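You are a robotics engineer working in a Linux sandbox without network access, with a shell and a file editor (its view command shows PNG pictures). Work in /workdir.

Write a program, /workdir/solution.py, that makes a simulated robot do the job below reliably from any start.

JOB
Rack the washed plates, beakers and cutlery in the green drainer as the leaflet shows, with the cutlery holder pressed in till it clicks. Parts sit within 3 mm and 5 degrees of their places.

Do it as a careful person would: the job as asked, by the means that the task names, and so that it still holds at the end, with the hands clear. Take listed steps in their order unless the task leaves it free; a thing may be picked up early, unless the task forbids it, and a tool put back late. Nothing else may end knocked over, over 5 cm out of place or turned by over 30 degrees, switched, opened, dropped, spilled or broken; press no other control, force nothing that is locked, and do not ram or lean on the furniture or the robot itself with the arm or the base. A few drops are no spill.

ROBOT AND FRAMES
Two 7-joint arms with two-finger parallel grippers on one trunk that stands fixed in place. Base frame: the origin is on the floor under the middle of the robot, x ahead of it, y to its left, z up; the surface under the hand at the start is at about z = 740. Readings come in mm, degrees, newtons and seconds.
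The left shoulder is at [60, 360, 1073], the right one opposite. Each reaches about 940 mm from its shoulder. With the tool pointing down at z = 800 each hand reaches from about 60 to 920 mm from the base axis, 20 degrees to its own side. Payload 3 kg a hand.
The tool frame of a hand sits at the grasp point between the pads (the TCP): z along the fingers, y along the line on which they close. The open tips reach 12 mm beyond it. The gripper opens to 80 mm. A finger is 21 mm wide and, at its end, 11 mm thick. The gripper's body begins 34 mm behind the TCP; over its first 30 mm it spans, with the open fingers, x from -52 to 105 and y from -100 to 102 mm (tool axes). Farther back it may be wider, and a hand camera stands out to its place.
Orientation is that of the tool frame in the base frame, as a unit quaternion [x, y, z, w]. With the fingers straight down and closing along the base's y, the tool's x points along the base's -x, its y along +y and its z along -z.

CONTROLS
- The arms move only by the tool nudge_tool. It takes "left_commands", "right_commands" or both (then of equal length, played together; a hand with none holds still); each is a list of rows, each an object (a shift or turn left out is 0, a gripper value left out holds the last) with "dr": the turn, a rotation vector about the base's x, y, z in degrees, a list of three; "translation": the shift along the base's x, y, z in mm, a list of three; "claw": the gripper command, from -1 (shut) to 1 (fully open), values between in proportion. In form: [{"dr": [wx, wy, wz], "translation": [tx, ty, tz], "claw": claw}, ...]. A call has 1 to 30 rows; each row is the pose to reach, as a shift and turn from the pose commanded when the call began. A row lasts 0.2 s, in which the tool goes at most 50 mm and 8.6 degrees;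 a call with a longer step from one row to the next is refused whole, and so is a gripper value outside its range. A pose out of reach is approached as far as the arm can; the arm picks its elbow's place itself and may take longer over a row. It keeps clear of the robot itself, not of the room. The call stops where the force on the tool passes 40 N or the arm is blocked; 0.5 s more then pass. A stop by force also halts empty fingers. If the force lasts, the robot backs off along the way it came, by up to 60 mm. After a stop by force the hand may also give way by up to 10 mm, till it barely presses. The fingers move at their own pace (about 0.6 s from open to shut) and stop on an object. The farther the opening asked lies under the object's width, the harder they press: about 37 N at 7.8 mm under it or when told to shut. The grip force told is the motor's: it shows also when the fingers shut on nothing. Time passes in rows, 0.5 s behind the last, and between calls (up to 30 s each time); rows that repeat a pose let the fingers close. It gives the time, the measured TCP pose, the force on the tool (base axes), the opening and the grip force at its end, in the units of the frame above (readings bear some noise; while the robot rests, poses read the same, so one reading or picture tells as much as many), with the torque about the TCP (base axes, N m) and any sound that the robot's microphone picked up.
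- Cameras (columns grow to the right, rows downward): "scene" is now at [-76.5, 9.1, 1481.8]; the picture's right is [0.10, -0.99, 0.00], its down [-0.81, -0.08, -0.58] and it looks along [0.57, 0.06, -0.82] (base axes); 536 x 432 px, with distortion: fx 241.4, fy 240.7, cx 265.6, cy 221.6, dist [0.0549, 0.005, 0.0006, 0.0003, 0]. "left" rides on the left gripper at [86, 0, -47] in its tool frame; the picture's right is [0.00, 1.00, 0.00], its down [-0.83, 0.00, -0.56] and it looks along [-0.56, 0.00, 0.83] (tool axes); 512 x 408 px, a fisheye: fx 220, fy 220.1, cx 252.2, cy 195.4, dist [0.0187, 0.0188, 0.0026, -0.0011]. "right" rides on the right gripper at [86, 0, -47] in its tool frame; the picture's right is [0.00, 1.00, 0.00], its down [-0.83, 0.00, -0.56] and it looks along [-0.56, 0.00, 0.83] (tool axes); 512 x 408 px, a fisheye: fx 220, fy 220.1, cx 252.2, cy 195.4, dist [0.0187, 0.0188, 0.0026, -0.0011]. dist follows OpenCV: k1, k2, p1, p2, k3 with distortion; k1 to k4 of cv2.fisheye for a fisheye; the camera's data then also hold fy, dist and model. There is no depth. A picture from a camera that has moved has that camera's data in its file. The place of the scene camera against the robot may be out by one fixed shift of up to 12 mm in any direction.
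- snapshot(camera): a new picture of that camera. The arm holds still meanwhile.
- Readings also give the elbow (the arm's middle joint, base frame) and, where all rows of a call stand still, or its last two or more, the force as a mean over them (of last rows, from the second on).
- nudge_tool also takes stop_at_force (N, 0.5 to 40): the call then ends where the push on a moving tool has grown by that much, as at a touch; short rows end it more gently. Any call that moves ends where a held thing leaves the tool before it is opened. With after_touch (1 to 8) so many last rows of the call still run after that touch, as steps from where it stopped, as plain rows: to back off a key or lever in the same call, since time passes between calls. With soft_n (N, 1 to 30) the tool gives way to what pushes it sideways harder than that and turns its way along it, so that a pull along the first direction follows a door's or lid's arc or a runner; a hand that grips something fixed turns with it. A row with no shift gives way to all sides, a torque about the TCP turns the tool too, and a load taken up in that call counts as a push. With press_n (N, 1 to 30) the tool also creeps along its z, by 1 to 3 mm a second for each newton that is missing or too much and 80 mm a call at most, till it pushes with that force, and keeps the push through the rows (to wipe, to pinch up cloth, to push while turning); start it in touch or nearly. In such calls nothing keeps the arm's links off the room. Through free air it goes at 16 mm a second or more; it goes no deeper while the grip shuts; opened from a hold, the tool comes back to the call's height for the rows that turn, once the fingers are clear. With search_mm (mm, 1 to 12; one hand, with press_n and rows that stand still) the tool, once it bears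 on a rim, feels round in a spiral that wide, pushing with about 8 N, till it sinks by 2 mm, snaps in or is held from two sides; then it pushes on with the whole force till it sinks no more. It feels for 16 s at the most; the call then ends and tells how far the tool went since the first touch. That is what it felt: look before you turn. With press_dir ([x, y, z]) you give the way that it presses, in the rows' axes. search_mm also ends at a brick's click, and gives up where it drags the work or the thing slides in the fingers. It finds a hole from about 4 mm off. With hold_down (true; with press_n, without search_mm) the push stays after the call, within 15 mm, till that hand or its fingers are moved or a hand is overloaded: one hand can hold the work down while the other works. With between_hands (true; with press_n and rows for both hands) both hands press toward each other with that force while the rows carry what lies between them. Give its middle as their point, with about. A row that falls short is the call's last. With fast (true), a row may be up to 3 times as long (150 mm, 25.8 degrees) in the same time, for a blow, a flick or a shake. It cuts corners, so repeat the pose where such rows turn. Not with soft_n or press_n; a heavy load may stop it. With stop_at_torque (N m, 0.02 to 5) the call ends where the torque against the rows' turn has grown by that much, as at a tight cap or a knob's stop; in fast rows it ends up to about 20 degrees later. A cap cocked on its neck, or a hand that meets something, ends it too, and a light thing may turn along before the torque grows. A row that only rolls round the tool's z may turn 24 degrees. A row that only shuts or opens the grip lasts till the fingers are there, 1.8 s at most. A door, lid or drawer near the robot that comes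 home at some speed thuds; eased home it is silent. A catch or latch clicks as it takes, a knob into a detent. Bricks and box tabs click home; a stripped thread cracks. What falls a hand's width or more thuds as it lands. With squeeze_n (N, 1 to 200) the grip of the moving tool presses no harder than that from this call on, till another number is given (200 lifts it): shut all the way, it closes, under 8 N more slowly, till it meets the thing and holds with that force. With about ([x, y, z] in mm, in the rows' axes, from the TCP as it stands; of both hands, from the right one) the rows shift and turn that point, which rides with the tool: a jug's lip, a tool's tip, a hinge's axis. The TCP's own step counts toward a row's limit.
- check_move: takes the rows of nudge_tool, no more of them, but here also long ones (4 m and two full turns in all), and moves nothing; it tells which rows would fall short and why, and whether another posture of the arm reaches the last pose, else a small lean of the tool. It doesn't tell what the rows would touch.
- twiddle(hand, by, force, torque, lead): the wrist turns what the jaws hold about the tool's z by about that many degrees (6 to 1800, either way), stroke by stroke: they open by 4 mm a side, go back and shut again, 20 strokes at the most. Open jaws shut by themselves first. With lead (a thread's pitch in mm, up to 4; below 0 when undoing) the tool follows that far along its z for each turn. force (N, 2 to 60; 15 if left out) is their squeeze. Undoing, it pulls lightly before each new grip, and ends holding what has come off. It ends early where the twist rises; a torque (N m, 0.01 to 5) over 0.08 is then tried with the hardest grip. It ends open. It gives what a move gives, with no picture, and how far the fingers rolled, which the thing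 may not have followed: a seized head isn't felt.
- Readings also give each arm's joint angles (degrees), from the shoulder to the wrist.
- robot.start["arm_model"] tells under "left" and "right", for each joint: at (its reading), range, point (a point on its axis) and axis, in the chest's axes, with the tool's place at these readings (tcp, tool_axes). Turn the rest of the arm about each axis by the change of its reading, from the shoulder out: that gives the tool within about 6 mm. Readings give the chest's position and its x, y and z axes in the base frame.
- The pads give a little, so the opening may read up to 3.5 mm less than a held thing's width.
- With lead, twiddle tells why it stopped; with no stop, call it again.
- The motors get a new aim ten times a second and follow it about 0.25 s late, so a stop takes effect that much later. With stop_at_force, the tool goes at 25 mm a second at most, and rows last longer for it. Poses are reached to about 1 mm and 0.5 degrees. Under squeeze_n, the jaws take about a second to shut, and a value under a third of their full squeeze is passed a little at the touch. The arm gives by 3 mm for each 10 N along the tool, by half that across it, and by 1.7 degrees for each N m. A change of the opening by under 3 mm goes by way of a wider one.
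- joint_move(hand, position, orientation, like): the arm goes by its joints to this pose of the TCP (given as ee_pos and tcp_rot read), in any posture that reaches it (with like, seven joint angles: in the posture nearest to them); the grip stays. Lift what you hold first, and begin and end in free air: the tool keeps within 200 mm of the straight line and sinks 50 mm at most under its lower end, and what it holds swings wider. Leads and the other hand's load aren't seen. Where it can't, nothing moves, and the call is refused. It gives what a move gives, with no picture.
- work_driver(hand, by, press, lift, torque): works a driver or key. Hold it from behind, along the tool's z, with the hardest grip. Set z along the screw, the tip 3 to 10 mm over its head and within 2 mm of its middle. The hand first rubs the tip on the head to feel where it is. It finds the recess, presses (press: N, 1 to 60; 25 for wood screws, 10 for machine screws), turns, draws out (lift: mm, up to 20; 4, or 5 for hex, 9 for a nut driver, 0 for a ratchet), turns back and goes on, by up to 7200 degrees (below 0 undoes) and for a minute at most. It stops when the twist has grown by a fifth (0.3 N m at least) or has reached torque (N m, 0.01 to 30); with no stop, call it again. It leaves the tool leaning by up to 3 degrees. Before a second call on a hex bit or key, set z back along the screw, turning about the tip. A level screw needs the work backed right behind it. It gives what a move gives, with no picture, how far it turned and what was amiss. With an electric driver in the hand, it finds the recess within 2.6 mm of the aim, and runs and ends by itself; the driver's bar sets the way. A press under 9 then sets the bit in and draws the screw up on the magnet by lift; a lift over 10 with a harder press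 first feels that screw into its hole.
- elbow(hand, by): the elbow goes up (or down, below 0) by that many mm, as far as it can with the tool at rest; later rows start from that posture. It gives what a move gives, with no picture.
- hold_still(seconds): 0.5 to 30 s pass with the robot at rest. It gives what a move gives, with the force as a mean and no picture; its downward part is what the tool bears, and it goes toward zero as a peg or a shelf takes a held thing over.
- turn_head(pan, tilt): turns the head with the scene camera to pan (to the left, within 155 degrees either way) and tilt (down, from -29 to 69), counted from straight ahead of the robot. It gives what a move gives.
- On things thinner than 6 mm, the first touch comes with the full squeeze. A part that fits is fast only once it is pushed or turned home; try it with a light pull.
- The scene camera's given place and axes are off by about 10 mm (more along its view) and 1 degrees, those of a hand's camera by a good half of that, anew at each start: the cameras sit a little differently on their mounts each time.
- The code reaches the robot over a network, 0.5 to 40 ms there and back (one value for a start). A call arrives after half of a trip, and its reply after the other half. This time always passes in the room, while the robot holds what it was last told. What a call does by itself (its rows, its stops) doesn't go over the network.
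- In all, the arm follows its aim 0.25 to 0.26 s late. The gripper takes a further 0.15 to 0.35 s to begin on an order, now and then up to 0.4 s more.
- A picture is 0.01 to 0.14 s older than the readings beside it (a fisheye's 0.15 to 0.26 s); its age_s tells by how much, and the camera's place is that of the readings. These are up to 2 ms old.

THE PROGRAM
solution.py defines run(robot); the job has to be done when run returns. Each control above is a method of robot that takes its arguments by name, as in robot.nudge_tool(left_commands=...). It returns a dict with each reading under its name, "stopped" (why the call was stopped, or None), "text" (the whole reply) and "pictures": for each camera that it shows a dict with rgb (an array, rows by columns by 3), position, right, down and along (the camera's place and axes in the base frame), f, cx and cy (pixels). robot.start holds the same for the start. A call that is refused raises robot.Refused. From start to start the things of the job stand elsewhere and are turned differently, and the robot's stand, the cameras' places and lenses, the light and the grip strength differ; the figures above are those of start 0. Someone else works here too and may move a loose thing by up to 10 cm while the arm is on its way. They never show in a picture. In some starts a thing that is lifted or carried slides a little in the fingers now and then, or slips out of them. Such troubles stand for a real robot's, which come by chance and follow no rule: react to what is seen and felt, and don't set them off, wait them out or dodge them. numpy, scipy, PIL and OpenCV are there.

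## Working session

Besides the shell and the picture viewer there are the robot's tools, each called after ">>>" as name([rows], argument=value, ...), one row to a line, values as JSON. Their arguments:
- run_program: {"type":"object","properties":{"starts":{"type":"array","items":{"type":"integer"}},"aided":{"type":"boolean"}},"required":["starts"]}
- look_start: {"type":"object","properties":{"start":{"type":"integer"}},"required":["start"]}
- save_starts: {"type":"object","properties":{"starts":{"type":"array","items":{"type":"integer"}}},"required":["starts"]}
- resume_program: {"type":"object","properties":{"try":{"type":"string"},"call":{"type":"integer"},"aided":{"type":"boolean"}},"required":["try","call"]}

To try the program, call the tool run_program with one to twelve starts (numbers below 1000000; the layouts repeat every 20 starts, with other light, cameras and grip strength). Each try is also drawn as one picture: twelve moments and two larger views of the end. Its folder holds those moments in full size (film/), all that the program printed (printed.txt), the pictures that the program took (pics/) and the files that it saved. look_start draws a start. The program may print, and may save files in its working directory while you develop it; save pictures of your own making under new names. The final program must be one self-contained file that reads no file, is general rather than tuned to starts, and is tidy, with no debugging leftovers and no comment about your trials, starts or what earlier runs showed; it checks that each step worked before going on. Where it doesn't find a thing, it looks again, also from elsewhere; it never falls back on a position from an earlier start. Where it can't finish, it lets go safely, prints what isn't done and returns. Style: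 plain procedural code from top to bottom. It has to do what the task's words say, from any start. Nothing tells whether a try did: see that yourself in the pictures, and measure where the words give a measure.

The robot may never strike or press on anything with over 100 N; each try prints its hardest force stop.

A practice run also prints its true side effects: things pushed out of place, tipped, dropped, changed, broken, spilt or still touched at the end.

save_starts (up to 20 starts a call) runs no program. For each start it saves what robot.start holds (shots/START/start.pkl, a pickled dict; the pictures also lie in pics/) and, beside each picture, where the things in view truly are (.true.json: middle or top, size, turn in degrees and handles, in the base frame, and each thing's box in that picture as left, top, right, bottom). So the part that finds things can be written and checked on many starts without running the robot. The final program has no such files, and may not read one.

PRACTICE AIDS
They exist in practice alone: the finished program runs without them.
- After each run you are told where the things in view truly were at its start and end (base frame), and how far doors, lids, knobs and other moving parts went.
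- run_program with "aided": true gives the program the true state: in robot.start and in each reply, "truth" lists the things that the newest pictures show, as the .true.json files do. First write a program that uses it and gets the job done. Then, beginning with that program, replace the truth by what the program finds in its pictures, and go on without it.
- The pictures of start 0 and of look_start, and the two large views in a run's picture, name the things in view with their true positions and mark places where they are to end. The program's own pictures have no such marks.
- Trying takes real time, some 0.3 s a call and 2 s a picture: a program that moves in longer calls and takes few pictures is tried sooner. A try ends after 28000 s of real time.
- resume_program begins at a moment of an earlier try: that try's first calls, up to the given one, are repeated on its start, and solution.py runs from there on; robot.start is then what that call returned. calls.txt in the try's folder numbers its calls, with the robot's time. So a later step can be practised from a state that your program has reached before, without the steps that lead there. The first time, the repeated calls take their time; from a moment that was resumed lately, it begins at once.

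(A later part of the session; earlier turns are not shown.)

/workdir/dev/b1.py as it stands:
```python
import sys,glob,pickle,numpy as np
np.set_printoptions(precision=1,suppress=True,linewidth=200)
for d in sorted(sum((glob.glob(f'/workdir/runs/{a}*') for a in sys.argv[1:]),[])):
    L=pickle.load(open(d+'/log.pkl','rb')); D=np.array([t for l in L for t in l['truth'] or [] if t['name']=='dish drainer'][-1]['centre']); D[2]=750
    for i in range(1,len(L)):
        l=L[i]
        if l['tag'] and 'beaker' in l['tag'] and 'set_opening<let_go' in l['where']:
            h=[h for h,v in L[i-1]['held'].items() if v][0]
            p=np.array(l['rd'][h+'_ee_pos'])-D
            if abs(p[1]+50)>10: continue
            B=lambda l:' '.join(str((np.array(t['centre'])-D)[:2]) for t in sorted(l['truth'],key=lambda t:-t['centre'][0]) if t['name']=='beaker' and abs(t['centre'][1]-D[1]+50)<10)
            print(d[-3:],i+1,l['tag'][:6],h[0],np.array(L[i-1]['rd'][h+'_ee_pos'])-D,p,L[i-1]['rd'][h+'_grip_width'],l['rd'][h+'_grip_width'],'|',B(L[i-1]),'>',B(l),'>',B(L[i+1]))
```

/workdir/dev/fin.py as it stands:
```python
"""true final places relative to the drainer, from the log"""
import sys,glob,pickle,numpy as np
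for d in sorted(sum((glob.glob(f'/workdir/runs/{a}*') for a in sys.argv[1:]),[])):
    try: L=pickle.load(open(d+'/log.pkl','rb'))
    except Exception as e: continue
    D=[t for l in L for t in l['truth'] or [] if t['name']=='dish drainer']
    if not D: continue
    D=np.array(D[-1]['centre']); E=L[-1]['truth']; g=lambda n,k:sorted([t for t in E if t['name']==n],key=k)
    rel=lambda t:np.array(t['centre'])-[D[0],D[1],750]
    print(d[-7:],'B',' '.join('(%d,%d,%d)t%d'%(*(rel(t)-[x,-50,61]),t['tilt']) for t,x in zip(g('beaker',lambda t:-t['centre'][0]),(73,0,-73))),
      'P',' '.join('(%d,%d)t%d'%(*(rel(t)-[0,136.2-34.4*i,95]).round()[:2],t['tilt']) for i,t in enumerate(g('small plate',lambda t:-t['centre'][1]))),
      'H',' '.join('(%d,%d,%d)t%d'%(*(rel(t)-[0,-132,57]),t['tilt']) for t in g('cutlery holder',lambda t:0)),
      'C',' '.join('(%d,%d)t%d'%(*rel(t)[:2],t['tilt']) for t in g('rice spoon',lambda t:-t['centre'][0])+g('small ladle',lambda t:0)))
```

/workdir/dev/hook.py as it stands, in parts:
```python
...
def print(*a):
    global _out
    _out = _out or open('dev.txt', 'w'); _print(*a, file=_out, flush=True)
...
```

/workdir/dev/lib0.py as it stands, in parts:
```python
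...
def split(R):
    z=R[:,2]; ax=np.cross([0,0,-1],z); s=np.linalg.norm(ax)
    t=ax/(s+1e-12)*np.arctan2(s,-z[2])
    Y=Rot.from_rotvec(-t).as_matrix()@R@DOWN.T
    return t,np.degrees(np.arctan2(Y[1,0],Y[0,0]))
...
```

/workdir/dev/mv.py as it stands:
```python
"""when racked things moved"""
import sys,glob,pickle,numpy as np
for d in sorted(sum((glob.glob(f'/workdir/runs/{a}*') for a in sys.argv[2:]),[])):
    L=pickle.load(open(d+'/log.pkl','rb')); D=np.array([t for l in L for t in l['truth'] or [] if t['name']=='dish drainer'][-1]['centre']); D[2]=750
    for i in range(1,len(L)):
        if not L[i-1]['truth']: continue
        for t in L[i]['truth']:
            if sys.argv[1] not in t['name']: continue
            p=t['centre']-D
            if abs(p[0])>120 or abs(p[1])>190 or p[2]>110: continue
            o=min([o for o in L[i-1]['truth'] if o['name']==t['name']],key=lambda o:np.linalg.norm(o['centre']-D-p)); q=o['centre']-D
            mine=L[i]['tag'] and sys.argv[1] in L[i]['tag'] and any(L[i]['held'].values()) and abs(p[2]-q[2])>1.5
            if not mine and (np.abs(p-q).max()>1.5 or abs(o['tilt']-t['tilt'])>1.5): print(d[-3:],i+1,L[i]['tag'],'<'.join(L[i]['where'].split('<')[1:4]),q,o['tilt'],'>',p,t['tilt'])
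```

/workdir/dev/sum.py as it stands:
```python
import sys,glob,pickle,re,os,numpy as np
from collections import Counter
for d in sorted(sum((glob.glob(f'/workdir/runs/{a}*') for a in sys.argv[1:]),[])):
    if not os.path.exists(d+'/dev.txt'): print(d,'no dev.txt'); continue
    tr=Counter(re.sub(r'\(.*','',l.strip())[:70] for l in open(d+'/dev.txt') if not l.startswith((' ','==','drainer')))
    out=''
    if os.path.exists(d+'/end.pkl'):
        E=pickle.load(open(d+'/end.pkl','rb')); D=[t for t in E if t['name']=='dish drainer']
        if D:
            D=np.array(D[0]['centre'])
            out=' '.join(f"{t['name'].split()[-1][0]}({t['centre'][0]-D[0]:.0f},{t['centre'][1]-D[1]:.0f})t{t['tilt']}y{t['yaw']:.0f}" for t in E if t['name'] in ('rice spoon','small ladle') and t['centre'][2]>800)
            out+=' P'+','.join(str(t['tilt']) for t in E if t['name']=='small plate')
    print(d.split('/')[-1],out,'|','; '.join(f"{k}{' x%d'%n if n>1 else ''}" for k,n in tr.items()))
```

```bash
cd /workdir; python dev/sum.py 030 | cut -c1-700; python dev/fin.py 030; python dev/mv.py beaker 030; python dev/b1.py 030 | cut -c1-210 | grep -v yellow
```

```text
030_start140  | purple beaker: it is no longer where it was; cutlery holder: it did not click; ladle: the hand met something x2; ladle: joint_move was refused: it found no way there; nothing moved x5; right hand: the right hand fell short of its pose x3; ladle: the right arm cannot go on from there x2; Not done: ladle
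030_start146  | blue plate: it slipped out of the fingers x2; blue plate: it does not go down; far spoon: it is no longer where it was; Everything is racked.
030_start148  | pink plate: it is no longer in its place; cutlery holder: it slipped out of the fingers; near spoon: it has slid in the fingers; near spoon: stopped in row 8 ; ladle: it is no longer where it was; ladle: joint_move was refused: it found no way there; nothing moved; ladle: the hand met something; Everything is racked.
030_start150  | second lime plate: joint_move was refused: it found no way there; noth; far spoon: joint_move was refused: it found no way there; nothing move; right hand: the right hand fell short of its pose x3; right hand: joint_move was refused: it found no way there; nothing mov x2; Not done: far spoon, near spoon, ladle
030_start153  | pink plate: joint_move was refused: it found no way there; nothing mov x15; pink plate: the hand met something; purple beaker: it is no longer where it was; purple beaker: it is no longer in its place; pink plate: it is no longer in its place; pink plate: it is no longer where it was x2; purple beaker: the hand met something x4; yellow beaker: it is no longer in its place; Not done: pink plate
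030_start157  | yellow beaker: there is no way to take it; yellow beaker: it is no longer in its place; Everything is racked.
030_start158  | second lime plate: joint_move was refused: it found no way there; noth x2; second lime plate: stopped in row 6 ; yellow beaker: stopped  x6; yellow beaker: it does not go down x3; Everything is racked.
030_start159 s(-46,-148)t11y-90 s(42,-150)t15y-91 l(64,-274)t82y-26 P86,86,86,86 | orange beaker: it is no longer where it was; yellow beaker: it is no longer in its place; purple beaker: it is no longer in its place; purple beaker: there is no way to take it x6; purple beaker: the hand met something; ladle: the hand met something; ladle: joint_move was refused: it found no way there; nothing moved; right hand: the right hand fell short of its pose; right hand: joint_move was refused: it found no way there; nothing mov x5; review: joint_move was refused: it found no way there; nothing moved; Not done: purple beaker, ladle
tart140 B (3,1,0)t0 (2,1,0)t0 (0,1,0)t0 P (0,0)t86 (0,0)t86 (0,1)t86 (0,1)t86 H (1,-1,1)t1 C (45,-149)t14 (-44,-149)t14 (-136,-299)t90
tart146 B (0,0,0)t0 (0,1,0)t0 (1,1,0)t0 P (0,0)t86 (0,0)t86 (0,1)t86 (0,1)t86 H (0,-1,1)t1 C (44,-149)t14 (-44,-149)t14 (-1,-159)t14
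tart148 B (2,1,0)t0 (2,1,0)t0 (0,0,0)t0 P (0,0)t86 (0,0)t86 (0,1)t86 (0,1)t86 H (1,0,1)t1 C (45,-148)t14 (-46,-149)t15 (1,-158)t14
tart150 B (0,0,0)t0 (1,0,0)t0 (1,1,0)t0 P (0,0)t86 (0,0)t86 (0,1)t86 (0,1)t86 H (0,-1,1)t2 C (-15,-280)t90 (-72,-280)t90 (-135,-298)t90
tart153 B (1,-1,0)t0 (-2,0,0)t0 (1,-1,0)t0 P (0,0)t86 (0,0)t86 (0,1)t86 (0,1)t86 H (-1,-1,1)t1 C (45,-150)t15 (-43,-149)t15 (1,-159)t15
tart157 B (0,-1,0)t0 (-4,0,0)t0 (-2,1,0)t0 P (0,0)t86 (0,0)t86 (0,1)t86 (0,1)t86 H (1,0,1)t0 C (43,-148)t14 (-44,-148)t14 (-1,-158)t14
tart158 B (0,1,0)t0 (2,0,0)t0 (0,0,0)t0 P (0,0)t86 (0,0)t86 (0,1)t86 (0,1)t86 H (1,-1,1)t1 C (46,-149)t14 (-44,-150)t15 (0,-160)t15
tart159 B (-1,0,0)t0 (-4,1,0)t0 (0,1,0)t0 P (0,0)t86 (0,0)t86 (0,1)t86 (0,1)t86 H (0,-1,1)t1 C (42,-150)t15 (-46,-148)t11 (64,-274)t82
140 256 purple beaker set_opening<let_go<put [ 73. -49.  61.] 0 > [ 75. -49.  61.] 0
140 285 orange beaker set_opening<let_go<put [  0. -49.  61.] 0 > [  2. -49.  61.] 0
148 324 purple beaker set_opening<let_go<put [ 73. -49.  61.] 0 > [ 75. -49.  61.] 0
148 354 orange beaker set_opening<let_go<put [  0. -49.  61.] 0 > [  2. -49.  61.] 0
153 458 purple beaker set_opening<let_go<put [ 73. -49.  61.] 0 > [ 76. -50.  61.] 0
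153 490 orange beaker set_opening<let_go<put [  0. -50.  61.] 0 > [  3. -51.  61.] 0
153 705 yellow beaker set_opening<let_go<put [  0. -50.  61.] 0 > [ -2. -50.  61.] 0
157 299 purple beaker set_opening<let_go<put [ 73. -49.  61.] 0 > [ 76. -49.  61.] 0
157 465 yellow beaker set_opening<let_go<put [  1. -50.  61.] 0 > [ -4. -50.  61.] 0
158 434 orange beaker set_opening<let_go<put [  0. -50.  61.] 0 > [  3. -50.  61.] 0
158 531 yellow beaker set_opening<let_go<put [ 73. -50.  62.] 2 > [ 73. -49.  61.] 0
159 280 purple beaker set_opening<let_go<put [ 73. -53.  61.] 0 > [ 76. -53.  61.] 0
159 359 yellow beaker set_opening<take<rack [ 76. -53.  61.] 0 > [ 74. -54.  61.] 0
159 371 yellow beaker set_opening<let_go<put [  0. -49.  61.] 0 > [ -4. -49.  61.] 0
140 255 purple r [ -0.1 -51.   96.6] [ -0.3 -50.9  96.6] 46.7 47.4 | [ 73. -49.] [  0. -49.] > [ 73. -49.] [  0. -48.] > [ 75. -49.] [  0. -49.]
140 256 purple r [ -0.3 -50.9  96.6] [ -0.3 -50.9  96.6] 47.4 52.2 | [ 73. -49.] [  0. -48.] > [ 75. -49.] [  0. -49.] > [ 75. -49.] [  0. -49.]
140 284 orange r [-73.2 -51.1  95. ] [-73.2 -51.1  95. ] 47.7 48.4 | [ 75. -49.] [  0. -49.] [-73. -50.] > [ 75. -49.] [  0. -49.] [-73. -50.] > [ 75. -49.] [  2. -49.] [-73. -49.]
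140 285 orange r [-73.2 -51.1  95. ] [-73.2 -51.1  95. ] 48.4 52.2 | [ 75. -49.] [  0. -49.] [-73. -50.] > [ 75. -49.] [  2. -49.] [-73. -49.] > [ 75. -49.] [  2. -49.] [-73. -49.]
146 293 purple r [  0.  -50.7  84. ] [  0.  -50.6  84. ] 48.6 49.4 | [ 73. -50.] [  1. -49.] > [ 73. -50.] [  0. -49.] > [ 74. -50.] [  0. -49.]
146 294 purple r [  0.  -50.6  84. ] [ -0.7 -51.   84. ] 49.4 67.9 | [ 73. -50.] [  0. -49.] > [ 74. -50.] [  0. -49.] > [ 74. -50.] [  0. -49.]
146 327 orange r [-73.6 -50.5  91.9] [-73.5 -50.5  91.9] 47.0 47.6 | [ 74. -50.] [  0. -49.] [-73. -49.] > [ 74. -50.] [  0. -49.] [-73. -49.] > [ 74. -50.] [  0. -49.] [-72. -49.]
146 328 orange r [-73.5 -50.5  91.9] [-73.5 -50.5  91.9] 47.6 67.7 | [ 74. -50.] [  0. -49.] [-73. -49.] > [ 74. -50.] [  0. -49.] [-72. -49.] > [ 74. -50.] [  0. -49.] [-72. -49.]
148 323 purple r [  0.2 -50.2  97.9] [  0.2 -50.1  97.8] 47.0 47.4 | [ 73. -49.] [  0. -50.] > [ 73. -49.] [  0. -50.] > [ 75. -49.] [  0. -49.]
148 324 purple r [  0.2 -50.1  97.8] [  0.2 -50.1  97.8] 47.4 52.7 | [ 73. -49.] [  0. -50.] > [ 75. -49.] [  0. -49.] > [ 75. -49.] [  0. -49.]
148 353 orange r [-72.4 -51.8  93.6] [-72.4 -51.8  93.6] 47.9 48.3 | [ 75. -49.] [  0. -49.] [-73. -50.] > [ 75. -49.] [  0. -49.] [-73. -50.] > [ 75. -49.] [  2. -49.] [-73. -50.]
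148 354 orange r [-72.4 -51.8  93.6] [-72.4 -51.5  93.7] 48.3 54.1 | [ 75. -49.] [  0. -49.] [-73. -50.] > [ 75. -49.] [  2. -49.] [-73. -50.] > [ 75. -49.] [  2. -49.] [-73. -50.]
150 252 purple r [  0.8 -50.6  93.3] [  0.8 -50.5  93.3] 47.8 48.3 | [ 73. -50.] [  1. -50.] > [ 73. -50.] [  1. -50.] > [ 73. -50.] [  1. -50.]
150 253 purple r [  0.8 -50.5  93.3] [  0.6 -50.5  93.3] 48.3 52.3 | [ 73. -50.] [  1. -50.] > [ 73. -50.] [  1. -50.] > [ 73. -50.] [  1. -50.]
150 283 orange r [-72.1 -51.3  95.3] [-72.2 -51.3  95.4] 46.4 47.3 | [ 73. -50.] [  1. -50.] [-72. -50.] > [ 73. -50.] [  1. -50.] [-72. -50.] > [ 73. -50.] [  1. -50.] [-72. -49.]
150 284 orange r [-72.2 -51.3  95.4] [-72.2 -51.3  95.3] 47.3 52.5 | [ 73. -50.] [  1. -50.] [-72. -50.] > [ 73. -50.] [  1. -50.] [-72. -49.] > [ 73. -50.] [  1. -50.] [-72. -49.]
153 457 purple r [ -0.2 -50.5  95.9] [ -0.2 -50.5  95.9] 47.0 47.8 | [ 73. -49.] [  0. -50.] > [ 73. -49.] [  0. -50.] > [ 76. -50.] [  0. -50.]
153 458 purple r [ -0.2 -50.5  95.9] [ -0.3 -50.2  96.1] 47.8 50.2 | [ 73. -49.] [  0. -50.] > [ 76. -50.] [  0. -50.] > [ 76. -50.] [  0. -50.]
153 489 orange r [-72.7 -52.9  95.5] [-72.6 -52.9  95.5] 46.6 47.2 | [ 76. -50.] [  0. -50.] [-73. -51.] > [ 76. -50.] [  0. -50.] [-73. -51.] > [ 76. -50.] [  3. -51.] [-72. -51.]
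153 490 orange r [-72.6 -52.9  95.5] [-72.7 -52.9  95.5] 47.2 52.3 | [ 76. -50.] [  0. -50.] [-73. -51.] > [ 76. -50.] [  3. -51.] [-72. -51.] > [ 76. -50.] [  3. -51.] [-72. -51.]
153 651 purple r [  0.2 -51.9  96.8] [  0.2 -51.8  96.8] 46.3 46.9 | [ 76. -50.] [  0. -51.] [-72. -51.] > [ 76. -50.] [  0. -51.] [-72. -51.] > [ 76. -50.] [  0. -50.] [-72. -51.]
153 652 purple r [  0.2 -51.8  96.8] [  0.1 -51.7  96.8] 46.9 51.9 | [ 76. -50.] [  0. -51.] [-72. -51.] > [ 76. -50.] [  0. -50.] [-72. -51.] > [ 76. -50.] [  0. -50.] [-72. -51.]
157 298 purple r [ -0.7 -50.   93.6] [ -0.6 -49.9  93.6] 47.1 48.1 | [ 73. -49.] [ -1. -50.] > [ 73. -49.] [ -1. -50.] > [ 76. -49.] [  0. -50.]
157 299 purple r [ -0.6 -49.9  93.6] [ -0.6 -49.9  93.7] 48.1 52.3 | [ 73. -49.] [ -1. -50.] > [ 76. -49.] [  0. -50.] > [ 76. -49.] [  0. -50.]
157 331 orange r [-73.8 -49.9  94.9] [-74.7 -50.8  94.8] 47.5 48.2 | [ 76. -49.] [  0. -50.] [-74. -49.] > [ 76. -49.] [  0. -50.] [-75. -50.] > [ 76. -49.] [  1. -50.] [-75. -49.]
157 332 orange r [-74.7 -50.8  94.8] [-75.  -50.8  94.8] 48.2 52.2 | [ 76. -49.] [  0. -50.] [-75. -50.] > [ 76. -49.] [  1. -50.] [-75. -49.] > [ 76. -49.] [  1. -50.] [-75. -49.]
158 400 purple r [  0.9 -51.   94.3] [  0.8 -51.1  94.3] 47.1 47.8 | [  1. -50.] > [  1. -50.] > [  0. -50.]
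158 401 purple r [  0.8 -51.1  94.3] [  0.8 -51.1  94.3] 47.8 53.3 | [  1. -50.] > [  0. -50.] > [  0. -50.]
158 433 orange r [-72.7 -51.8  94.1] [-72.8 -51.9  94.2] 46.7 47.4 | [  0. -50.] [-73. -50.] > [  0. -50.] [-73. -50.] > [  3. -50.] [-73. -50.]
158 434 orange r [-72.8 -51.9  94.2] [-72.8 -51.9  94.1] 47.4 53.1 | [  0. -50.] [-73. -50.] > [  3. -50.] [-73. -50.] > [  3. -50.] [-73. -50.]
159 279 purple r [  0.3 -50.9  94.4] [  0.3 -50.9  94.4] 46.6 47.3 | [ 73. -53.] [  0. -50.] > [ 73. -53.] [  0. -50.] > [ 76. -53.] [  0. -49.]
159 280 purple r [  0.3 -50.9  94.4] [  0.  -51.1  94.5] 47.3 52.5 | [ 73. -53.] [  0. -50.] > [ 76. -53.] [  0. -49.] > [ 76. -53.] [  0. -49.]
159 321 orange r [-73.5 -49.9  94.5] [-73.4 -49.9  94.5] 47.1 48.2 | [ 76. -53.] [  0. -49.] [-73. -49.] > [ 76. -53.] [  0. -49.] [-73. -49.] > [ 76. -53.] [  0. -49.] [-73. -49.]
159 322 orange r [-73.4 -49.9  94.5] [-73.4 -49.9  94.5] 48.2 52.0 | [ 76. -53.] [  0. -49.] [-73. -49.] > [ 76. -53.] [  0. -49.] [-73. -49.] > [ 76. -53.] [  0. -49.] [-73. -49.]
```

```bash
cd /workdir && cat > dev/ctx.py <<'E'
"""ctx.py RUN pattern [before] [max] : dev.txt lines round a pattern"""
import sys,glob,re
L=open(glob.glob(f'/workdir/runs/{sys.argv[1]}*/dev.txt')[0]).read().split('\n'); b=int(sys.argv[3]) if len(sys.argv)>3 else 3; m=int(sys.argv[4]) if len(sys.argv)>4 else 3
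show=set()
for i in [i for i,l in enumerate(L) if re.search(sys.argv[2],l)][:m]: show|=set(range(max(i-b,0),i+1))
for i in sorted(show): print(L[i][:185])
E
for r in 150 153 158 148 159; do echo "--- $r"; python dev/ctx.py 030_start$r 'refused' 4 2; done
```

```text
--- 150
   hand: shift [-2.8 -2.1  0.9] turn 0.6 w 4.3 err [ 0.9 -0.6 -2.1] tilt 87.0/86
   -- not shown in place: blue plate 16
== second lime plate call 105 t 153
   grasp right at [272.  347.1 761.7] tilt 2/93 q [ 77.  47.  -1.  98. -11.  30. -48.] cost 0 comfort 124 0.4s
second lime plate: joint_move was refused: it found no way there; nothing moved
   -- not shown in place: blue plate 51
   -- not shown in place: first lime plate 52
== far spoon call 340 t 483
   grasp right at [ 332.7 -203.8  760.4] tilt 90/-90 q [-30.  31.  20. 164. -68. -18. -36.] cost 0 comfort 29 0.1s
far spoon: joint_move was refused: it found no way there; nothing moved
--- 153
   hand: shift [-0.9  0.5  2. ] turn 0.5 w 4.4 err [ 0.   0.3 -1.7] tilt 87.7/87
   -- not shown in place: second lime plate 20
== pink plate call 145 t 202
   grasp left at [400.6 606.4 763.3] tilt 1/139 q [-47.  23.   3. 142.  24.  21. -48.] cost 0 comfort 146 0.3s
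pink plate: joint_move was refused: it found no way there; nothing moved
pink plate: joint_move was refused: it found no way there; nothing moved
--- 158
   grasp left at [544.5 524.1 763.5] tilt 0/-67 q [-27.  34.   3. 119.   8.  35. -54.] cost 0 comfort 145 0.3s
   hand: shift [-1.9 -0.3  1.3] turn 1.6 w 4.7 err [ 1.1 -0.6 -0.9] tilt 88.5/87
== second lime plate call 100 t 145
   grasp right at [365.1 344.7 763.1] tilt 1/78 q [ 74.  58.  -2.  75. -11.  46.  -9.] cost 0 comfort 54 0.4s
second lime plate: joint_move was refused: it found no way there; nothing moved
== second lime plate call 108 t 156
   grasp right at [365.1 344.7 763.7] tilt 1/53 q [ 72.  51.  -2.  89.  -9.  33. -42.] cost 0 comfort 94 0.5s
second lime plate: joint_move was refused: it found no way there; nothing moved
--- 148
   grasp right at [ 269.9 -172.2  771.1] tilt 90/-89 q [  24.   10.   10.  167.  117.   25. -174.] cost 0 comfort 39 0.1s
ladle: it is no longer where it was
== ladle call 637 t 874
   grasp left at [ 270.2 -172.   771.1] tilt 90/-90 q [  71.   49.    2.   87.  -10.   71. -192.] cost 0 comfort 33 0.2s
ladle: joint_move was refused: it found no way there; nothing moved
--- 159
   grasp right at [ 269.8 -271.6  771.9] tilt 90/-90 q [-48.  32.   9. 166. -99. -20. -33.] cost 10 comfort 25 0.1s
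ladle: the hand met something
== ladle call 602 t 982
   grasp right at [ 270.1 -273.7  771.8] tilt 90/-90 q [-60.  31.  20. 169. -93. -11. -39.] cost 0 comfort 24 0.1s
ladle: joint_move was refused: it found no way there; nothing moved
   >> 631 nudge_tool right hand out of reach, approached as far as the arm can: row 2 (row 2: joint 5, 6 at its end (1 is at the sh
   >> 632 nudge_tool right hand out of reach, approached as far as the arm can: row 2 (row 2: joint 5, 6 at its end (1 is at the sh
   >> 633 nudge_tool right hand out of reach, approached as far as the arm can: row 1 (row 1: joint 5, 6 at its end (1 is at the sh
right hand: the right hand fell short of its pose
right hand: joint_move was refused: it found no way there; nothing moved
```

```bash
cd /workdir && ls src dev runs | head -100 && wc -l src/*.py && cat src/a_base.py src/b_shapes.py src/c_motion.py
```

```text
dev:
b1.py
c1.py
c2.py
c3.py
c4.py
c5.py
c6.py
c7.py
calib0.py
calib1.py
calib2.py
cam.py
ctx.py
d1.py
e2.py
e3.py
e4.py
e5.py
e6.py
e7.py
ed.py
ev.py
ev1.py
fin.py
hook.py
j.py
k1.py
k2.py
kin.py
last.sh
lg.py
lib0.py
lie.py
lint.py
m1.py
mkresume.py
mv.py
off.py
p2.py
plantest.py
r1.py
show.py
sol_020.py
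src_023
src_024
src_025
sum.py
sv.py
t1.py
t2.py
t3.py
t4.py
t5.py
t6.py
t7.py
t8.py
t9.py
t_jm.py
v
x0.npy
x1.npy
x1.py
x2.py

runs:
002_start1
003_start0
004_start0
005_start0
006_start0
007_start0
008_start0
009_start0
010_start0
011_start0
012_start0
013_start0
014_start0
015_start33
015_start38
016_start0
017_start0
018_start0
019_start21
019_start23
020_start23
021_start23
022_start100
022_start102
022_start105
022_start106
022_start113
022_start117
022_start118
022_start119
023_start119
023_start23
024_start100
024_start105
   77 src/a_base.py
  160 src/b_shapes.py
  290 src/c_motion.py
  191 src/d_camera.py
  132 src/e_drainer.py
  145 src/f_parts.py
  156 src/g_cutlery.py
  102 src/h_find.py
  240 src/i_plan.py
  169 src/j_skills.py
  179 src/k_job.py
 1841 total
"""Racks the plates, beakers and cutlery in the green drainer, as its leaflet shows.

Lengths are in mm, angles in degrees. A pose is a 4 x 4 matrix in the base frame.
A step that goes wrong raises RuntimeError; the part is then found afresh and tried again.
"""
from functools import cache
from itertools import islice, product, tee
from math import acos, atan2, cos, hypot, sin

import cv2
import numpy as np
from scipy.fft import fft2, ifft2
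from scipy.linalg import inv
from scipy.ndimage import gaussian_filter1d, map_coordinates, maximum_filter
from scipy.optimize import least_squares
from scipy.spatial import ConvexHull
from scipy.spatial.transform import Rotation

STATE = {}  # the robot, its latest readings and what is known of the scene


# ---------------------------------------------------------------- poses

X, Y, Z = np.eye(3)


def unit(v):
    return v / (np.linalg.norm(v, axis=-1, keepdims=True) + 1e-12)


def shift(*v):
    T = np.eye(4)
    T[:3, 3] = np.hstack(v)
    return T


def turn(axis, degrees=1.0):
    T = np.eye(4)
    T[:3, :3] = Rotation.from_rotvec(np.multiply(axis, degrees), degrees=True).as_matrix()
    return T


def frame(origin, z, x):
    """The pose at origin with that z axis and its x axis as near to x as can be."""
    z = unit(z)
    y = unit(np.cross(z, x))
    T = shift(origin)
    T[:3, :3] = np.column_stack([np.cross(y, z), y, z])
    return T


def apply(T, points):
    return np.asarray(points) @ T[:3, :3].T + T[:3, 3]


def moved(T, step):
    """T shifted by step[:3] and turned about its own origin by step[3:], in base axes."""
    return shift(T[:3, 3] + step[:3]) @ turn(step[3:]) @ shift(-T[:3, 3]) @ T


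def difference(A, B):
    """The step that takes pose A to pose B."""
    spin = Rotation.from_matrix(B[:3, :3] @ A[:3, :3].T).as_rotvec(degrees=True)
    return np.r_[B[:3, 3] - A[:3, 3], spin]


def angle(a, b):
    return np.degrees(np.arccos(np.clip(unit(a) @ unit(b), -1, 1)))


def bearing(v):
    return np.degrees(np.arctan2(v[1], v[0]))


def near_to(degrees, middle):
    return middle + (degrees - middle + 180) % 360 - 180


# ---------------------------------------------------------------- shapes

def line(a, b, spacing=5):
    count = int(np.ceil(np.linalg.norm(np.subtract(b, a)) / spacing)) + 1
    return np.linspace(a, b, count)


def ring(radius, height, count):
    a = np.arange(count) * 2 * np.pi / count
    return np.column_stack([radius * np.cos(a), radius * np.sin(a), np.full(count, height)])


def lathe(profile, count):
    """Points on the surface that a (radius, height) profile sweeps round the z axis."""
    section = np.vstack([line(a, b, 7) for a, b in zip(profile, profile[1:])])
    return np.vstack([ring(r, z, count) for r, z in np.unique(section, axis=0)])


def sheet(a, b, c, spacing=8):
    """Points on the parallelogram with corner a and its neighbours b and c."""
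    return (line(a, b, spacing)[:, None] + line(a, c, spacing) - a).reshape(-1, 3)


def cutlery_outlines(length, bowl_length, bowl_width, _):
    """Round the handle, which rises along z from the origin, and round the rim of the bowl."""
    side = line([3.3, 0, length - bowl_length - 4], [4.2, 0, 0], 4)
    rim = ring(1, 0, 40)[:, [0, 2, 1]] * [bowl_width / 2, 0, bowl_length / 2]
    return np.vstack([side, side[::-1] * [-1, 1, 1]]), rim + (length - bowl_length / 2) * Z


def cutlery_pieces(kind):
    """The handle, and the bowl with its hollow toward +y."""
    length, bowl_length, bowl_width, depth = CUTLERY[kind]
    dome = lathe(ring(1, 0, 28)[:8, :2], 32)[:, [0, 2, 1]] * [bowl_width / 2, -depth, bowl_length / 2]
    handle = np.vstack([OUTLINES[kind][0] + side * Y for side in (0, -2)])
    return [handle, dome + (length - bowl_length / 2) * Z]


def holder_pieces():
    cup = lathe([(11, -31.5), (16.7, 36.8), (16, 37.5)], 32)
    base = np.vstack([sheet([-64, -17, z], [64, -17, z], [-64, 17, z]) for z in (-37.5, -32)])
    web = np.vstack([sheet([-44, y, -32], [44, y, -32], [-44, y, 17.5]) for y in (-1.5, 1.5)])
    return [cup + x * X for x in CUPS] + [base, web]


def hull(points):
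    return points[ConvexHull(points).vertices]


def drainer_shape():
    corners = [(-120, -165, 38), (120, -165, 38), (120, 165, 38), (-120, 165, 38)]
    rim = [sheet(a, b, np.multiply(a, [1, 1, 0])) for a, b in zip(corners, corners[1:] + corners)]
    floor = sheet([-120, -165, 20], [120, -165, 20], [-120, 165, 20], 12)
    dividers = [sheet([-72, y, 20], [72, y, 20], [-72, y, 88]) for y in DIVIDERS]
    pegs = [lathe([(24, 20), (6, 80)], 12) + [x, PEG_ROW, 0] for x in (-73, 0, 73)]
    rests = [line([-92, -225, 7], [5, -225, 7]), line([-157, -226, 19], [-113, -226, 19])]
    return np.vstack(rim + [floor] + dividers + pegs + rests)


def leaflet_shape():
    """A leaning card and its prop; the origin is the middle of the card's foot."""
    return np.vstack([sheet([x, -214, 0], [x, 214, 0], [134, -214, 265], 9) for x in (0, 193)])


# The drainer's frame lies under its middle, on the board, with the plate slots toward +y.
DIVIDERS = 151.7 - 34.4 * np.arange(5)
PEG_ROW, SOCKET_ROW, FLOOR, BOARD_THICKNESS = -50, -132, 20, 10
CUPS = (44.5, 0, -44.5)
# The board, the drainer's floor and the two cutlery rests: middle, half sizes and height.
LEVELS = [(0, 65, 180, 485, 0), (0, 0, 115, 160, FLOOR), (-43.5, -225, 49, 4, 8),
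          (-135, -226, 22, 4, 19)]

# Plates have z toward the hollow, beakers toward the closed end, the holder toward the mouths.
CUTLERY = {"spoon": (150, 47, 33, 10), "ladle": (185, 48, 48, 21)}
OUTLINES = {kind: cutlery_outlines(*sizes) for kind, sizes in CUTLERY.items()}
PIECES = {
    "plate": [lathe([(0, -13), (42, -13), (56, 6)], 64), lathe([(56, 6), (75, 10.5), (75, 12.5)], 64)],
    "beaker": [lathe([(29, -41), (29, -39), (23.4, 39.5), (22, 41), (0, 41)], 40)],
    "holder": holder_pieces(),
    "spoon": cutlery_pieces("spoon"),
    "ladle": cutlery_pieces("ladle"),
    "drainer": [drainer_shape()],
    "leaflet": [leaflet_shape()],
    "pedestal": [lathe([(75, -333), (75, -80)], 32)],
}
SHAPES = {kind: np.vstack(pieces) for kind, pieces in PIECES.items()}
HULLS = {kind: [hull(piece) for piece in pieces] for kind, pieces in PIECES.items()}

# The leaflet's steps in their order: each part's kind, colour and place in the drainer's frame.
PARTS = {
    "first lime plate": ("plate", "lime", shift(0, 136.2, 95) @ turn(X, 87)),
    "blue plate": ("plate", "blue", shift(0, 101.8, 95) @ turn(X, 87)),
    "second lime plate": ("plate", "lime", shift(0, 67.4, 95) @ turn(X, 87)),
    "pink plate": ("plate", "pink", shift(0, 33.0, 95) @ turn(X, 87)),
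    "yellow beaker": ("beaker", "yellow", shift(73, PEG_ROW, FLOOR + 41)),
    "purple beaker": ("beaker", "purple", shift(0, PEG_ROW, FLOOR + 41)),
    "orange beaker": ("beaker", "orange", shift(-73, PEG_ROW, FLOOR + 41)),
    "cutlery holder": ("holder", "teal", shift(0, SOCKET_ROW, FLOOR + 37.5)),
    "far spoon": ("spoon", None, shift(CUPS[0], SOCKET_ROW + 2.5, FLOOR + 6) @ turn(X, 10.3)),
    "near spoon": ("spoon", None, shift(CUPS[2], SOCKET_ROW + 2.5, FLOOR + 6) @ turn(X, 10.3)),
    "ladle": ("ladle", None, shift(CUPS[1], SOCKET_ROW + 2.5, FLOOR + 6) @ turn(X, 10.3)),
}

DOWN, HALF_TURN = turn(Y, 180), turn(Z, 180)
CAMERA_MOUNT = frame([86, 0, -47], np.array([-0.562, 0, 0.827]), Y)


@cache
def hand_boxes(opening):
    """The hand as boxes in the tool frame, each a pose and half sizes; the fingers come first."""
    finger = [(shift(0, 6, 2.5), (10.5, 6, 9.5)), (shift(0, 12, -8) @ turn(X, 25), (10.5, 6, 16)),
              (shift(0, 19, -27), (10.5, 9, 7))]
    boxes = [(side @ shift(0, opening / 2, 0) @ T, half) for T, half in finger
             for side in (np.eye(4), HALF_TURN)]
    return boxes + [(shift(0, 0, -72), (29, 104, 40)), (shift(-41, 0, -62), (12, 21, 21)),
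                    (CAMERA_MOUNT @ shift(0, 4, -20), (16, 15, 15)),
                    (shift(55, 0, -83), (26, 6, 15)), (shift(0, 0, -135), (16, 100, 23)),
                    (shift(0, 0, -186), (44, 44, 74))]


def box_points(boxes):
    """The corners of the boxes, and the middles of their edges and faces."""
    cube = np.mgrid[-1:2, -1:2, -1:2].reshape(3, -1).T
    return np.vstack([apply(T, cube * half) for T, half in boxes])


def box_distance(boxes, points):
    """How far each point lies outside the boxes; below zero inside."""
    gaps = np.array([np.abs(apply(inv(T), points)) - half for T, half in boxes])
    return (np.linalg.norm(np.maximum(gaps, 0), axis=2) + np.minimum(gaps.max(2), 0)).min(0)


def ground(points):
    """The height of the drainer's floor, the cutlery rests, the board or the table under points."""
    local = apply(inv(STATE["drainer"]), points)
    heights = -BOARD_THICKNESS
    for x, y, half_x, half_y, height in LEVELS:
        over = (np.abs(local[..., 0] - x) < half_x) & (np.abs(local[..., 1] - y) < half_y)
        heights = np.where(over, height, heights)
    return STATE["drainer"][2, 3] + heights


def obstacles(without=None):
    """Points on everything that is known to stand on the table."""
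    return np.vstack([np.zeros((0, 3))] + [
        apply(T, SHAPES[kind]) for name, (kind, T) in STATE["things"].items() if name != without])


def clearance(tool, boxes, points):
    """The least gap from the boxes, with the tool at that pose, to the points; 30 at the most."""
    corners = apply(tool, box_points(boxes))
    close = np.all((points > corners.min(0) - 30) & (points < corners.max(0) + 30), axis=1)
    return box_distance(boxes, apply(inv(tool), points[close])).min(initial=30)


def height_over_ground(tool, boxes):
    corners = apply(tool, box_points(boxes))
    return (corners[:, 2] - ground(corners)).min()


# ---------------------------------------------------------------- the arms

SIDE = {"left": 1, "right": -1}
OTHER = {"left": "right", "right": "left"}
JOINT_LIMITS = np.array([(-164, -99, -164, 6, -164, -33, -209), (164, 99, 164, 174, 164, 179, 119)])
USEFUL_LIMITS = np.array([(-150, -65, -150, 0, -158, -28, -203), (150, 90, 150, 220, 158, 150, 113)])
REST = np.array([-40, -26, 0, 144, 0, 62, -40])
WRIST_BOX = [(np.eye(4), (52, 75, 52))]


def call(control, **arguments):
    """Runs a control of the robot and keeps its readings."""
    robot = STATE["robot"]
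    try:
        reply = getattr(robot, control)(**arguments)
    except robot.Refused as refusal:
        raise RuntimeError(f"{control} was refused: {refusal}")
    STATE["readings"].update(reply)
    return reply


def reading(hand, name):
    return np.array(STATE["readings"][f"{hand}_{name}"], float)


def tool_pose(hand):
    T = shift(reading(hand, "ee_pos"))
    T[:3, :3] = Rotation.from_quat(reading(hand, "tcp_rot")).as_matrix()
    return T


def shoulder(hand):
    return np.array([60, 360 * SIDE[hand], STATE["readings"]["chest position"][2]])


def mirrored(hand, T):
    """The left arm is the right one's mirror image."""
    mirror = np.diag([1, -SIDE[hand], 1, 1])
    return mirror @ T @ mirror


def links(hand, q):
    """The poses of the wrist and the tool at these joint angles."""
    elbow = turn(Z, q[0]) @ turn(Y, q[1]) @ turn(Z, q[2]) @ shift(82.5, 0, 316) @ turn(Y, q[3])
    wrist = elbow @ shift(-82.5, 0, 384) @ turn(Z, q[4])
    tool = wrist @ turn(Y, q[5]) @ shift(-88, 0, 207) @ turn(Z, q[6])
    return [shift(shoulder(hand)) @ mirrored(hand, T) for T in (wrist, tool)]


def spun(v, radians, i, j):
    """The vectors, given as a list of their components, turned from axis i toward axis j."""
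    c, s, v = np.cos(radians), np.sin(radians), list(v)
    v[i], v[j] = c * v[i] - s * v[j], s * v[i] + c * v[j]
    return v


def postures(hand, T):
    """Rows of joint angles that all put the tool at T, and for each the wrist's span.

    For each roll of the hand, the base is followed from the tool back to the shoulder.
    """
    base = inv(mirrored(hand, shift(-shoulder(hand)) @ T))
    q7 = np.radians(np.tile(np.arange(-204, 114, 3), 2))
    x, y, z = spun(base[:3, 3] + 207 * Z, q7, 0, 1)
    x = x - 88
    span = np.sqrt(x ** 2 + y ** 2 + z ** 2)
    with np.errstate(invalid="ignore"):
        q4 = 0.46700 + np.arccos((span ** 2 - 260924.5) / 256545)
        across, _, along = spun([82.5, 0, 316], -q4, 2, 0)
        bend = np.arccos((along + 384) / np.hypot(x, z)) * np.repeat([1, -1], len(q7) // 2)
    q6 = np.arctan2(x, -z) + bend
    side = np.sign(82.5 - across)
    q5 = -np.arctan2(side * y, side * spun([x, y, z], q6, 2, 0)[0])
    axes = base[:3, [0, 2], None]
    for q, i, j in ((q7, 0, 1), (q6, 2, 0), (q5, 0, 1), (q4, 2, 0)):
        axes = spun(axes, q, i, j)
    q3 = np.arctan(-axes[1][1] / (axes[0][1] + 1e-12))
    axes = spun(axes, q3, 0, 1)
    q2 = np.arctan2(-axes[0][1], axes[2][1])
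    q1 = -np.arctan2(axes[1][0], spun(axes, q2, 2, 0)[0][0])
    exists = np.isfinite(q1)
    return np.degrees([q1, q2, q3, q4, q5, q6, q7]).T[exists], span[exists]


def best_posture(hand, T):
    """The best joint angles for a tool pose, elbow up, and their comfort.

    Comfort is the room to the arm's limits, roughly in mm; below zero it is out of reach.
    """
    q, span = postures(hand, T)
    if not len(q):
        return REST, -100
    swing = np.degrees(np.arcsin(np.sin(np.radians(q[:, 1:3])).prod(1)))
    room = np.min([3 * np.minimum(q - USEFUL_LIMITS[0], USEFUL_LIMITS[1] - q).min(1),
                   3 * (50 - np.abs(swing)), 712 - span, span - 216], axis=0)
    cost = (150 / (np.maximum(room, 0) + 10) + 100 * (room <= 0)
            + (swing / 8) ** 2 + (q[:, 4] / 40) ** 2 + (q[:, 2] / 30) ** 2)
    return q[cost.argmin()], room[cost.argmin()]


def comfort(hand, T):
    return best_posture(hand, T)[1]


def posture_near(hand, q, T):
    """The joint angles close to q that bring the tool as near to T as their limits allow."""
    def errors(p):
        return np.r_[difference(links(hand, p)[1], T) * [1, 1, 1, 3, 3, 3], (p - q) / 10]

    low, high = JOINT_LIMITS + [[2], [-2]]
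    return least_squares(errors, np.clip(q, low + 1, high - 1), bounds=(low, high), max_nfev=25).x


def keep_out(hand, T):
    """The pose, pushed outward if it would fold the arm too tightly."""
    flange = apply(T, -207 * Z) - shoulder(hand)
    lack = 88 + np.sqrt(max(230 ** 2 - flange[2] ** 2, 150 ** 2)) - np.hypot(*flange[:2])
    return shift(max(lack, 0) * unit(flange * [1, 1, 0])) @ T


def is_free(hand, tool, opening, points, margin):
    """Whether the hand can take that pose, clear of the points and the ground."""
    boxes = hand_boxes(opening)
    if (height_over_ground(tool, boxes[:6]) < 0.5
            or height_over_ground(tool, boxes[6:]) < min(margin, 5)):
        return False
    q, room = best_posture(hand, tool)
    if room <= 0 or clearance(tool, boxes, points) < margin:
        return False
    wrist = links(hand, q)[0]
    return min(clearance(wrist, WRIST_BOX, points), height_over_ground(wrist, WRIST_BOX)) > 10


# ---------------------------------------------------------------- short moves

def send(hand, rows, **options):
    """One call of nudge_tool. Gives the reason why it ended early, if it did."""
    reply = call("nudge_tool", **{hand + "_commands": rows}, **options)
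    return reply["stopped"] or "out of reach" * ("out of reach" in reply["text"])


def rows_to(hand, poses):
    """The poses as rows of nudge_tool."""
    steps = [difference(tool_pose(hand), T).tolist() for T in poses]
    return [{"translation": step[:3], "dr": step[3:]} for step in steps]


def paced(way, step):
    """Poses along the way, about a step apart and closer at both ends."""
    legs = np.array([difference(a, b) for a, b in zip(way, way[1:])])
    rows_for = np.maximum(np.linalg.norm(legs[:, :3], axis=1) / step,
                          np.linalg.norm(legs[:, 3:], axis=1) / min(7, step / 3)) + 1e-6
    marks = np.r_[0, np.cumsum(rows_for)]
    count = int(np.ceil(marks[-1])) + (marks[-1] > 1)
    pace = np.minimum(np.minimum(np.arange(count) + 1, count - np.arange(count)), 2)
    progress = np.interp(np.cumsum(pace) / pace.sum() * marks[-1], marks, np.arange(len(way)))
    leg = np.minimum(progress.astype(int), len(legs) - 1)
    return [moved(way[i], legs[i] * (p - i)) for i, p in zip(leg, progress)]


def set_opening(hand, opening, **options):
    """Moves the fingers alone, and gives the opening that they reach."""
    for _ in range(3):
        if not send(hand, [{"claw": min(opening / 40 - 1, 1.0)}], **options):
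            break
    return float(reading(hand, "grip_width"))


def check_grip(hand):
    if reading(hand, "grip_width") < 1.6:
        STATE["held"][hand] = None
        raise RuntimeError("it slipped out of the fingers")


def check_stop(hand, why):
    """Raises the reason why a move ended early, unless the move can go on."""
    if "left the tool" in why:
        set_opening(hand, 0)
        check_grip(hand)
    elif why and why != "out of reach":
        raise RuntimeError(why)


def follow(hand, way, step=30, rest=1, **options):
    """Moves through the poses, easing in and out. Tells whether a touch ended the move."""
    goal = way[-1]
    for _ in range(5):
        way = paced([tool_pose(hand)] + way, step) + [goal] * rest
        why = send(hand, rows_to(hand, way[:30]), **options)
        if "as much as was asked" in why:
            return True
        check_stop(hand, why)
        gaps = [np.linalg.norm(difference(tool_pose(hand), T)) for T in way[:30]]
        way = way[np.argmin(gaps) + 1 if why else 30:]
        if len(way) <= rest:
            break
    if np.linalg.norm(difference(tool_pose(hand), goal)) > 10:
        raise RuntimeError(f"the {hand} hand fell short of its pose")
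    return False


def settle(hand, goal):
    """Takes out what a move has left over."""
    for _ in range(4):
        error = difference(tool_pose(hand), goal)
        if np.linalg.norm(error[:3]) < 0.8 and np.linalg.norm(error[3:]) < 0.4:
            return
        follow(hand, [goal])


# ---------------------------------------------------------------- long moves

def cells(points):
    return tuple(np.clip(points[:, :2] / 10 + [50, 120], 0, [199, 239]).astype(int).T)


def skyline(reach):
    """A map of how high things stand, or may stand, within reach of each place."""
    heights, points = np.full((200, 240), STATE["drainer"][2, 3] + 85, np.float32), obstacles()
    np.maximum.at(heights, cells(points), points[:, 2])
    return cv2.dilate(heights, cv2.getStructuringElement(cv2.MORPH_ELLIPSE, (reach // 5 + 1,) * 2))


def headroom(hand, q, heights):
    """The gap from the wrist, the hand and its load down to the skyline."""
    wrist, tool = links(hand, q)
    points = [apply(wrist, box_points(WRIST_BOX)), apply(tool, box_points(hand_boxes(80)))]
    if load := STATE["held"][hand]:
        points.append(apply(tool @ load["pose"], SHAPES[PARTS[load["name"]][0]]))
    points = np.vstack(points)
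    return (points[:, 2] - heights[cells(points)]).min()


def raised(hand, q, gap):
    """Postures that take the tool straight up from q, till it has that gap over all near it."""
    ladder, heights = [q], skyline(50)
    while (lack := gap - headroom(hand, ladder[-1], heights)) > 0 and len(ladder) < 6:
        T = shift(0, 0, min(lack + 10, 140)) @ links(hand, ladder[-1])[1]
        ladder.append(posture_near(hand, ladder[-1], keep_out(hand, T)))
    return ladder


def across(hand, start, goal, depth=4):
    """Postures after start that lead to the goal in short, straight steps over the skyline."""
    direct, heights = np.linspace(start, goal, 32), skyline(30)
    gaps = [headroom(hand, q, heights) for q in direct]
    if min(gaps) > 10 or depth == 0:
        return list(np.linspace(start, goal, int(np.abs(goal - start)[:6].max() / 65) + 2)[1:])
    via = raised(hand, direct[np.argmin(gaps)], 50)[-1]
    return across(hand, start, via, depth - 1) + across(hand, via, goal, depth - 1)


def route(hand, start, goal):
    """Postures that lead up from start, across and down to the goal."""
    up, down = raised(hand, start, 20), raised(hand, goal, 20)[::-1]
    return up[1:] + across(hand, up[-1], down[0]) + down[1:]


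def change_posture(hand, goal):
    """Takes the arm by its joints to these joint angles."""
    for q in route(hand, reading(hand, "joint angles"), goal):
        T = links(hand, q)[1]
        for _ in range(3):
            why = call("joint_move", hand=hand, position=T[:3, 3].tolist(), like=q.tolist(),
                       orientation=Rotation.from_matrix(T[:3, :3]).as_quat().tolist())["stopped"]
            if not why:
                break
            check_stop(hand, why)


def park(hand):
    """Takes the hand up to its own side, out of the other arm's way."""
    if np.abs(reading(hand, "joint angles") - REST).max() > 12:
        change_posture(hand, REST)


def travel(hand, way):
    """Brings the hand to the way's first pose, in a posture in which it can follow the rest."""
    park(OTHER[hand])
    hardest = np.argmin([comfort(hand, T) for T in way])
    q = best_posture(hand, way[hardest])[0]
    for T in way[hardest::-1]:
        q = posture_near(hand, q, T)
    change_posture(hand, q)
    follow(hand, way[:1])
    if way[1:]:
        verdict = call("check_move", **{hand + "_commands": rows_to(hand, way[1:])})["text"]
        if "every row is in reach" not in verdict:
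            raise RuntimeError(f"the {hand} arm cannot go on from there")
```

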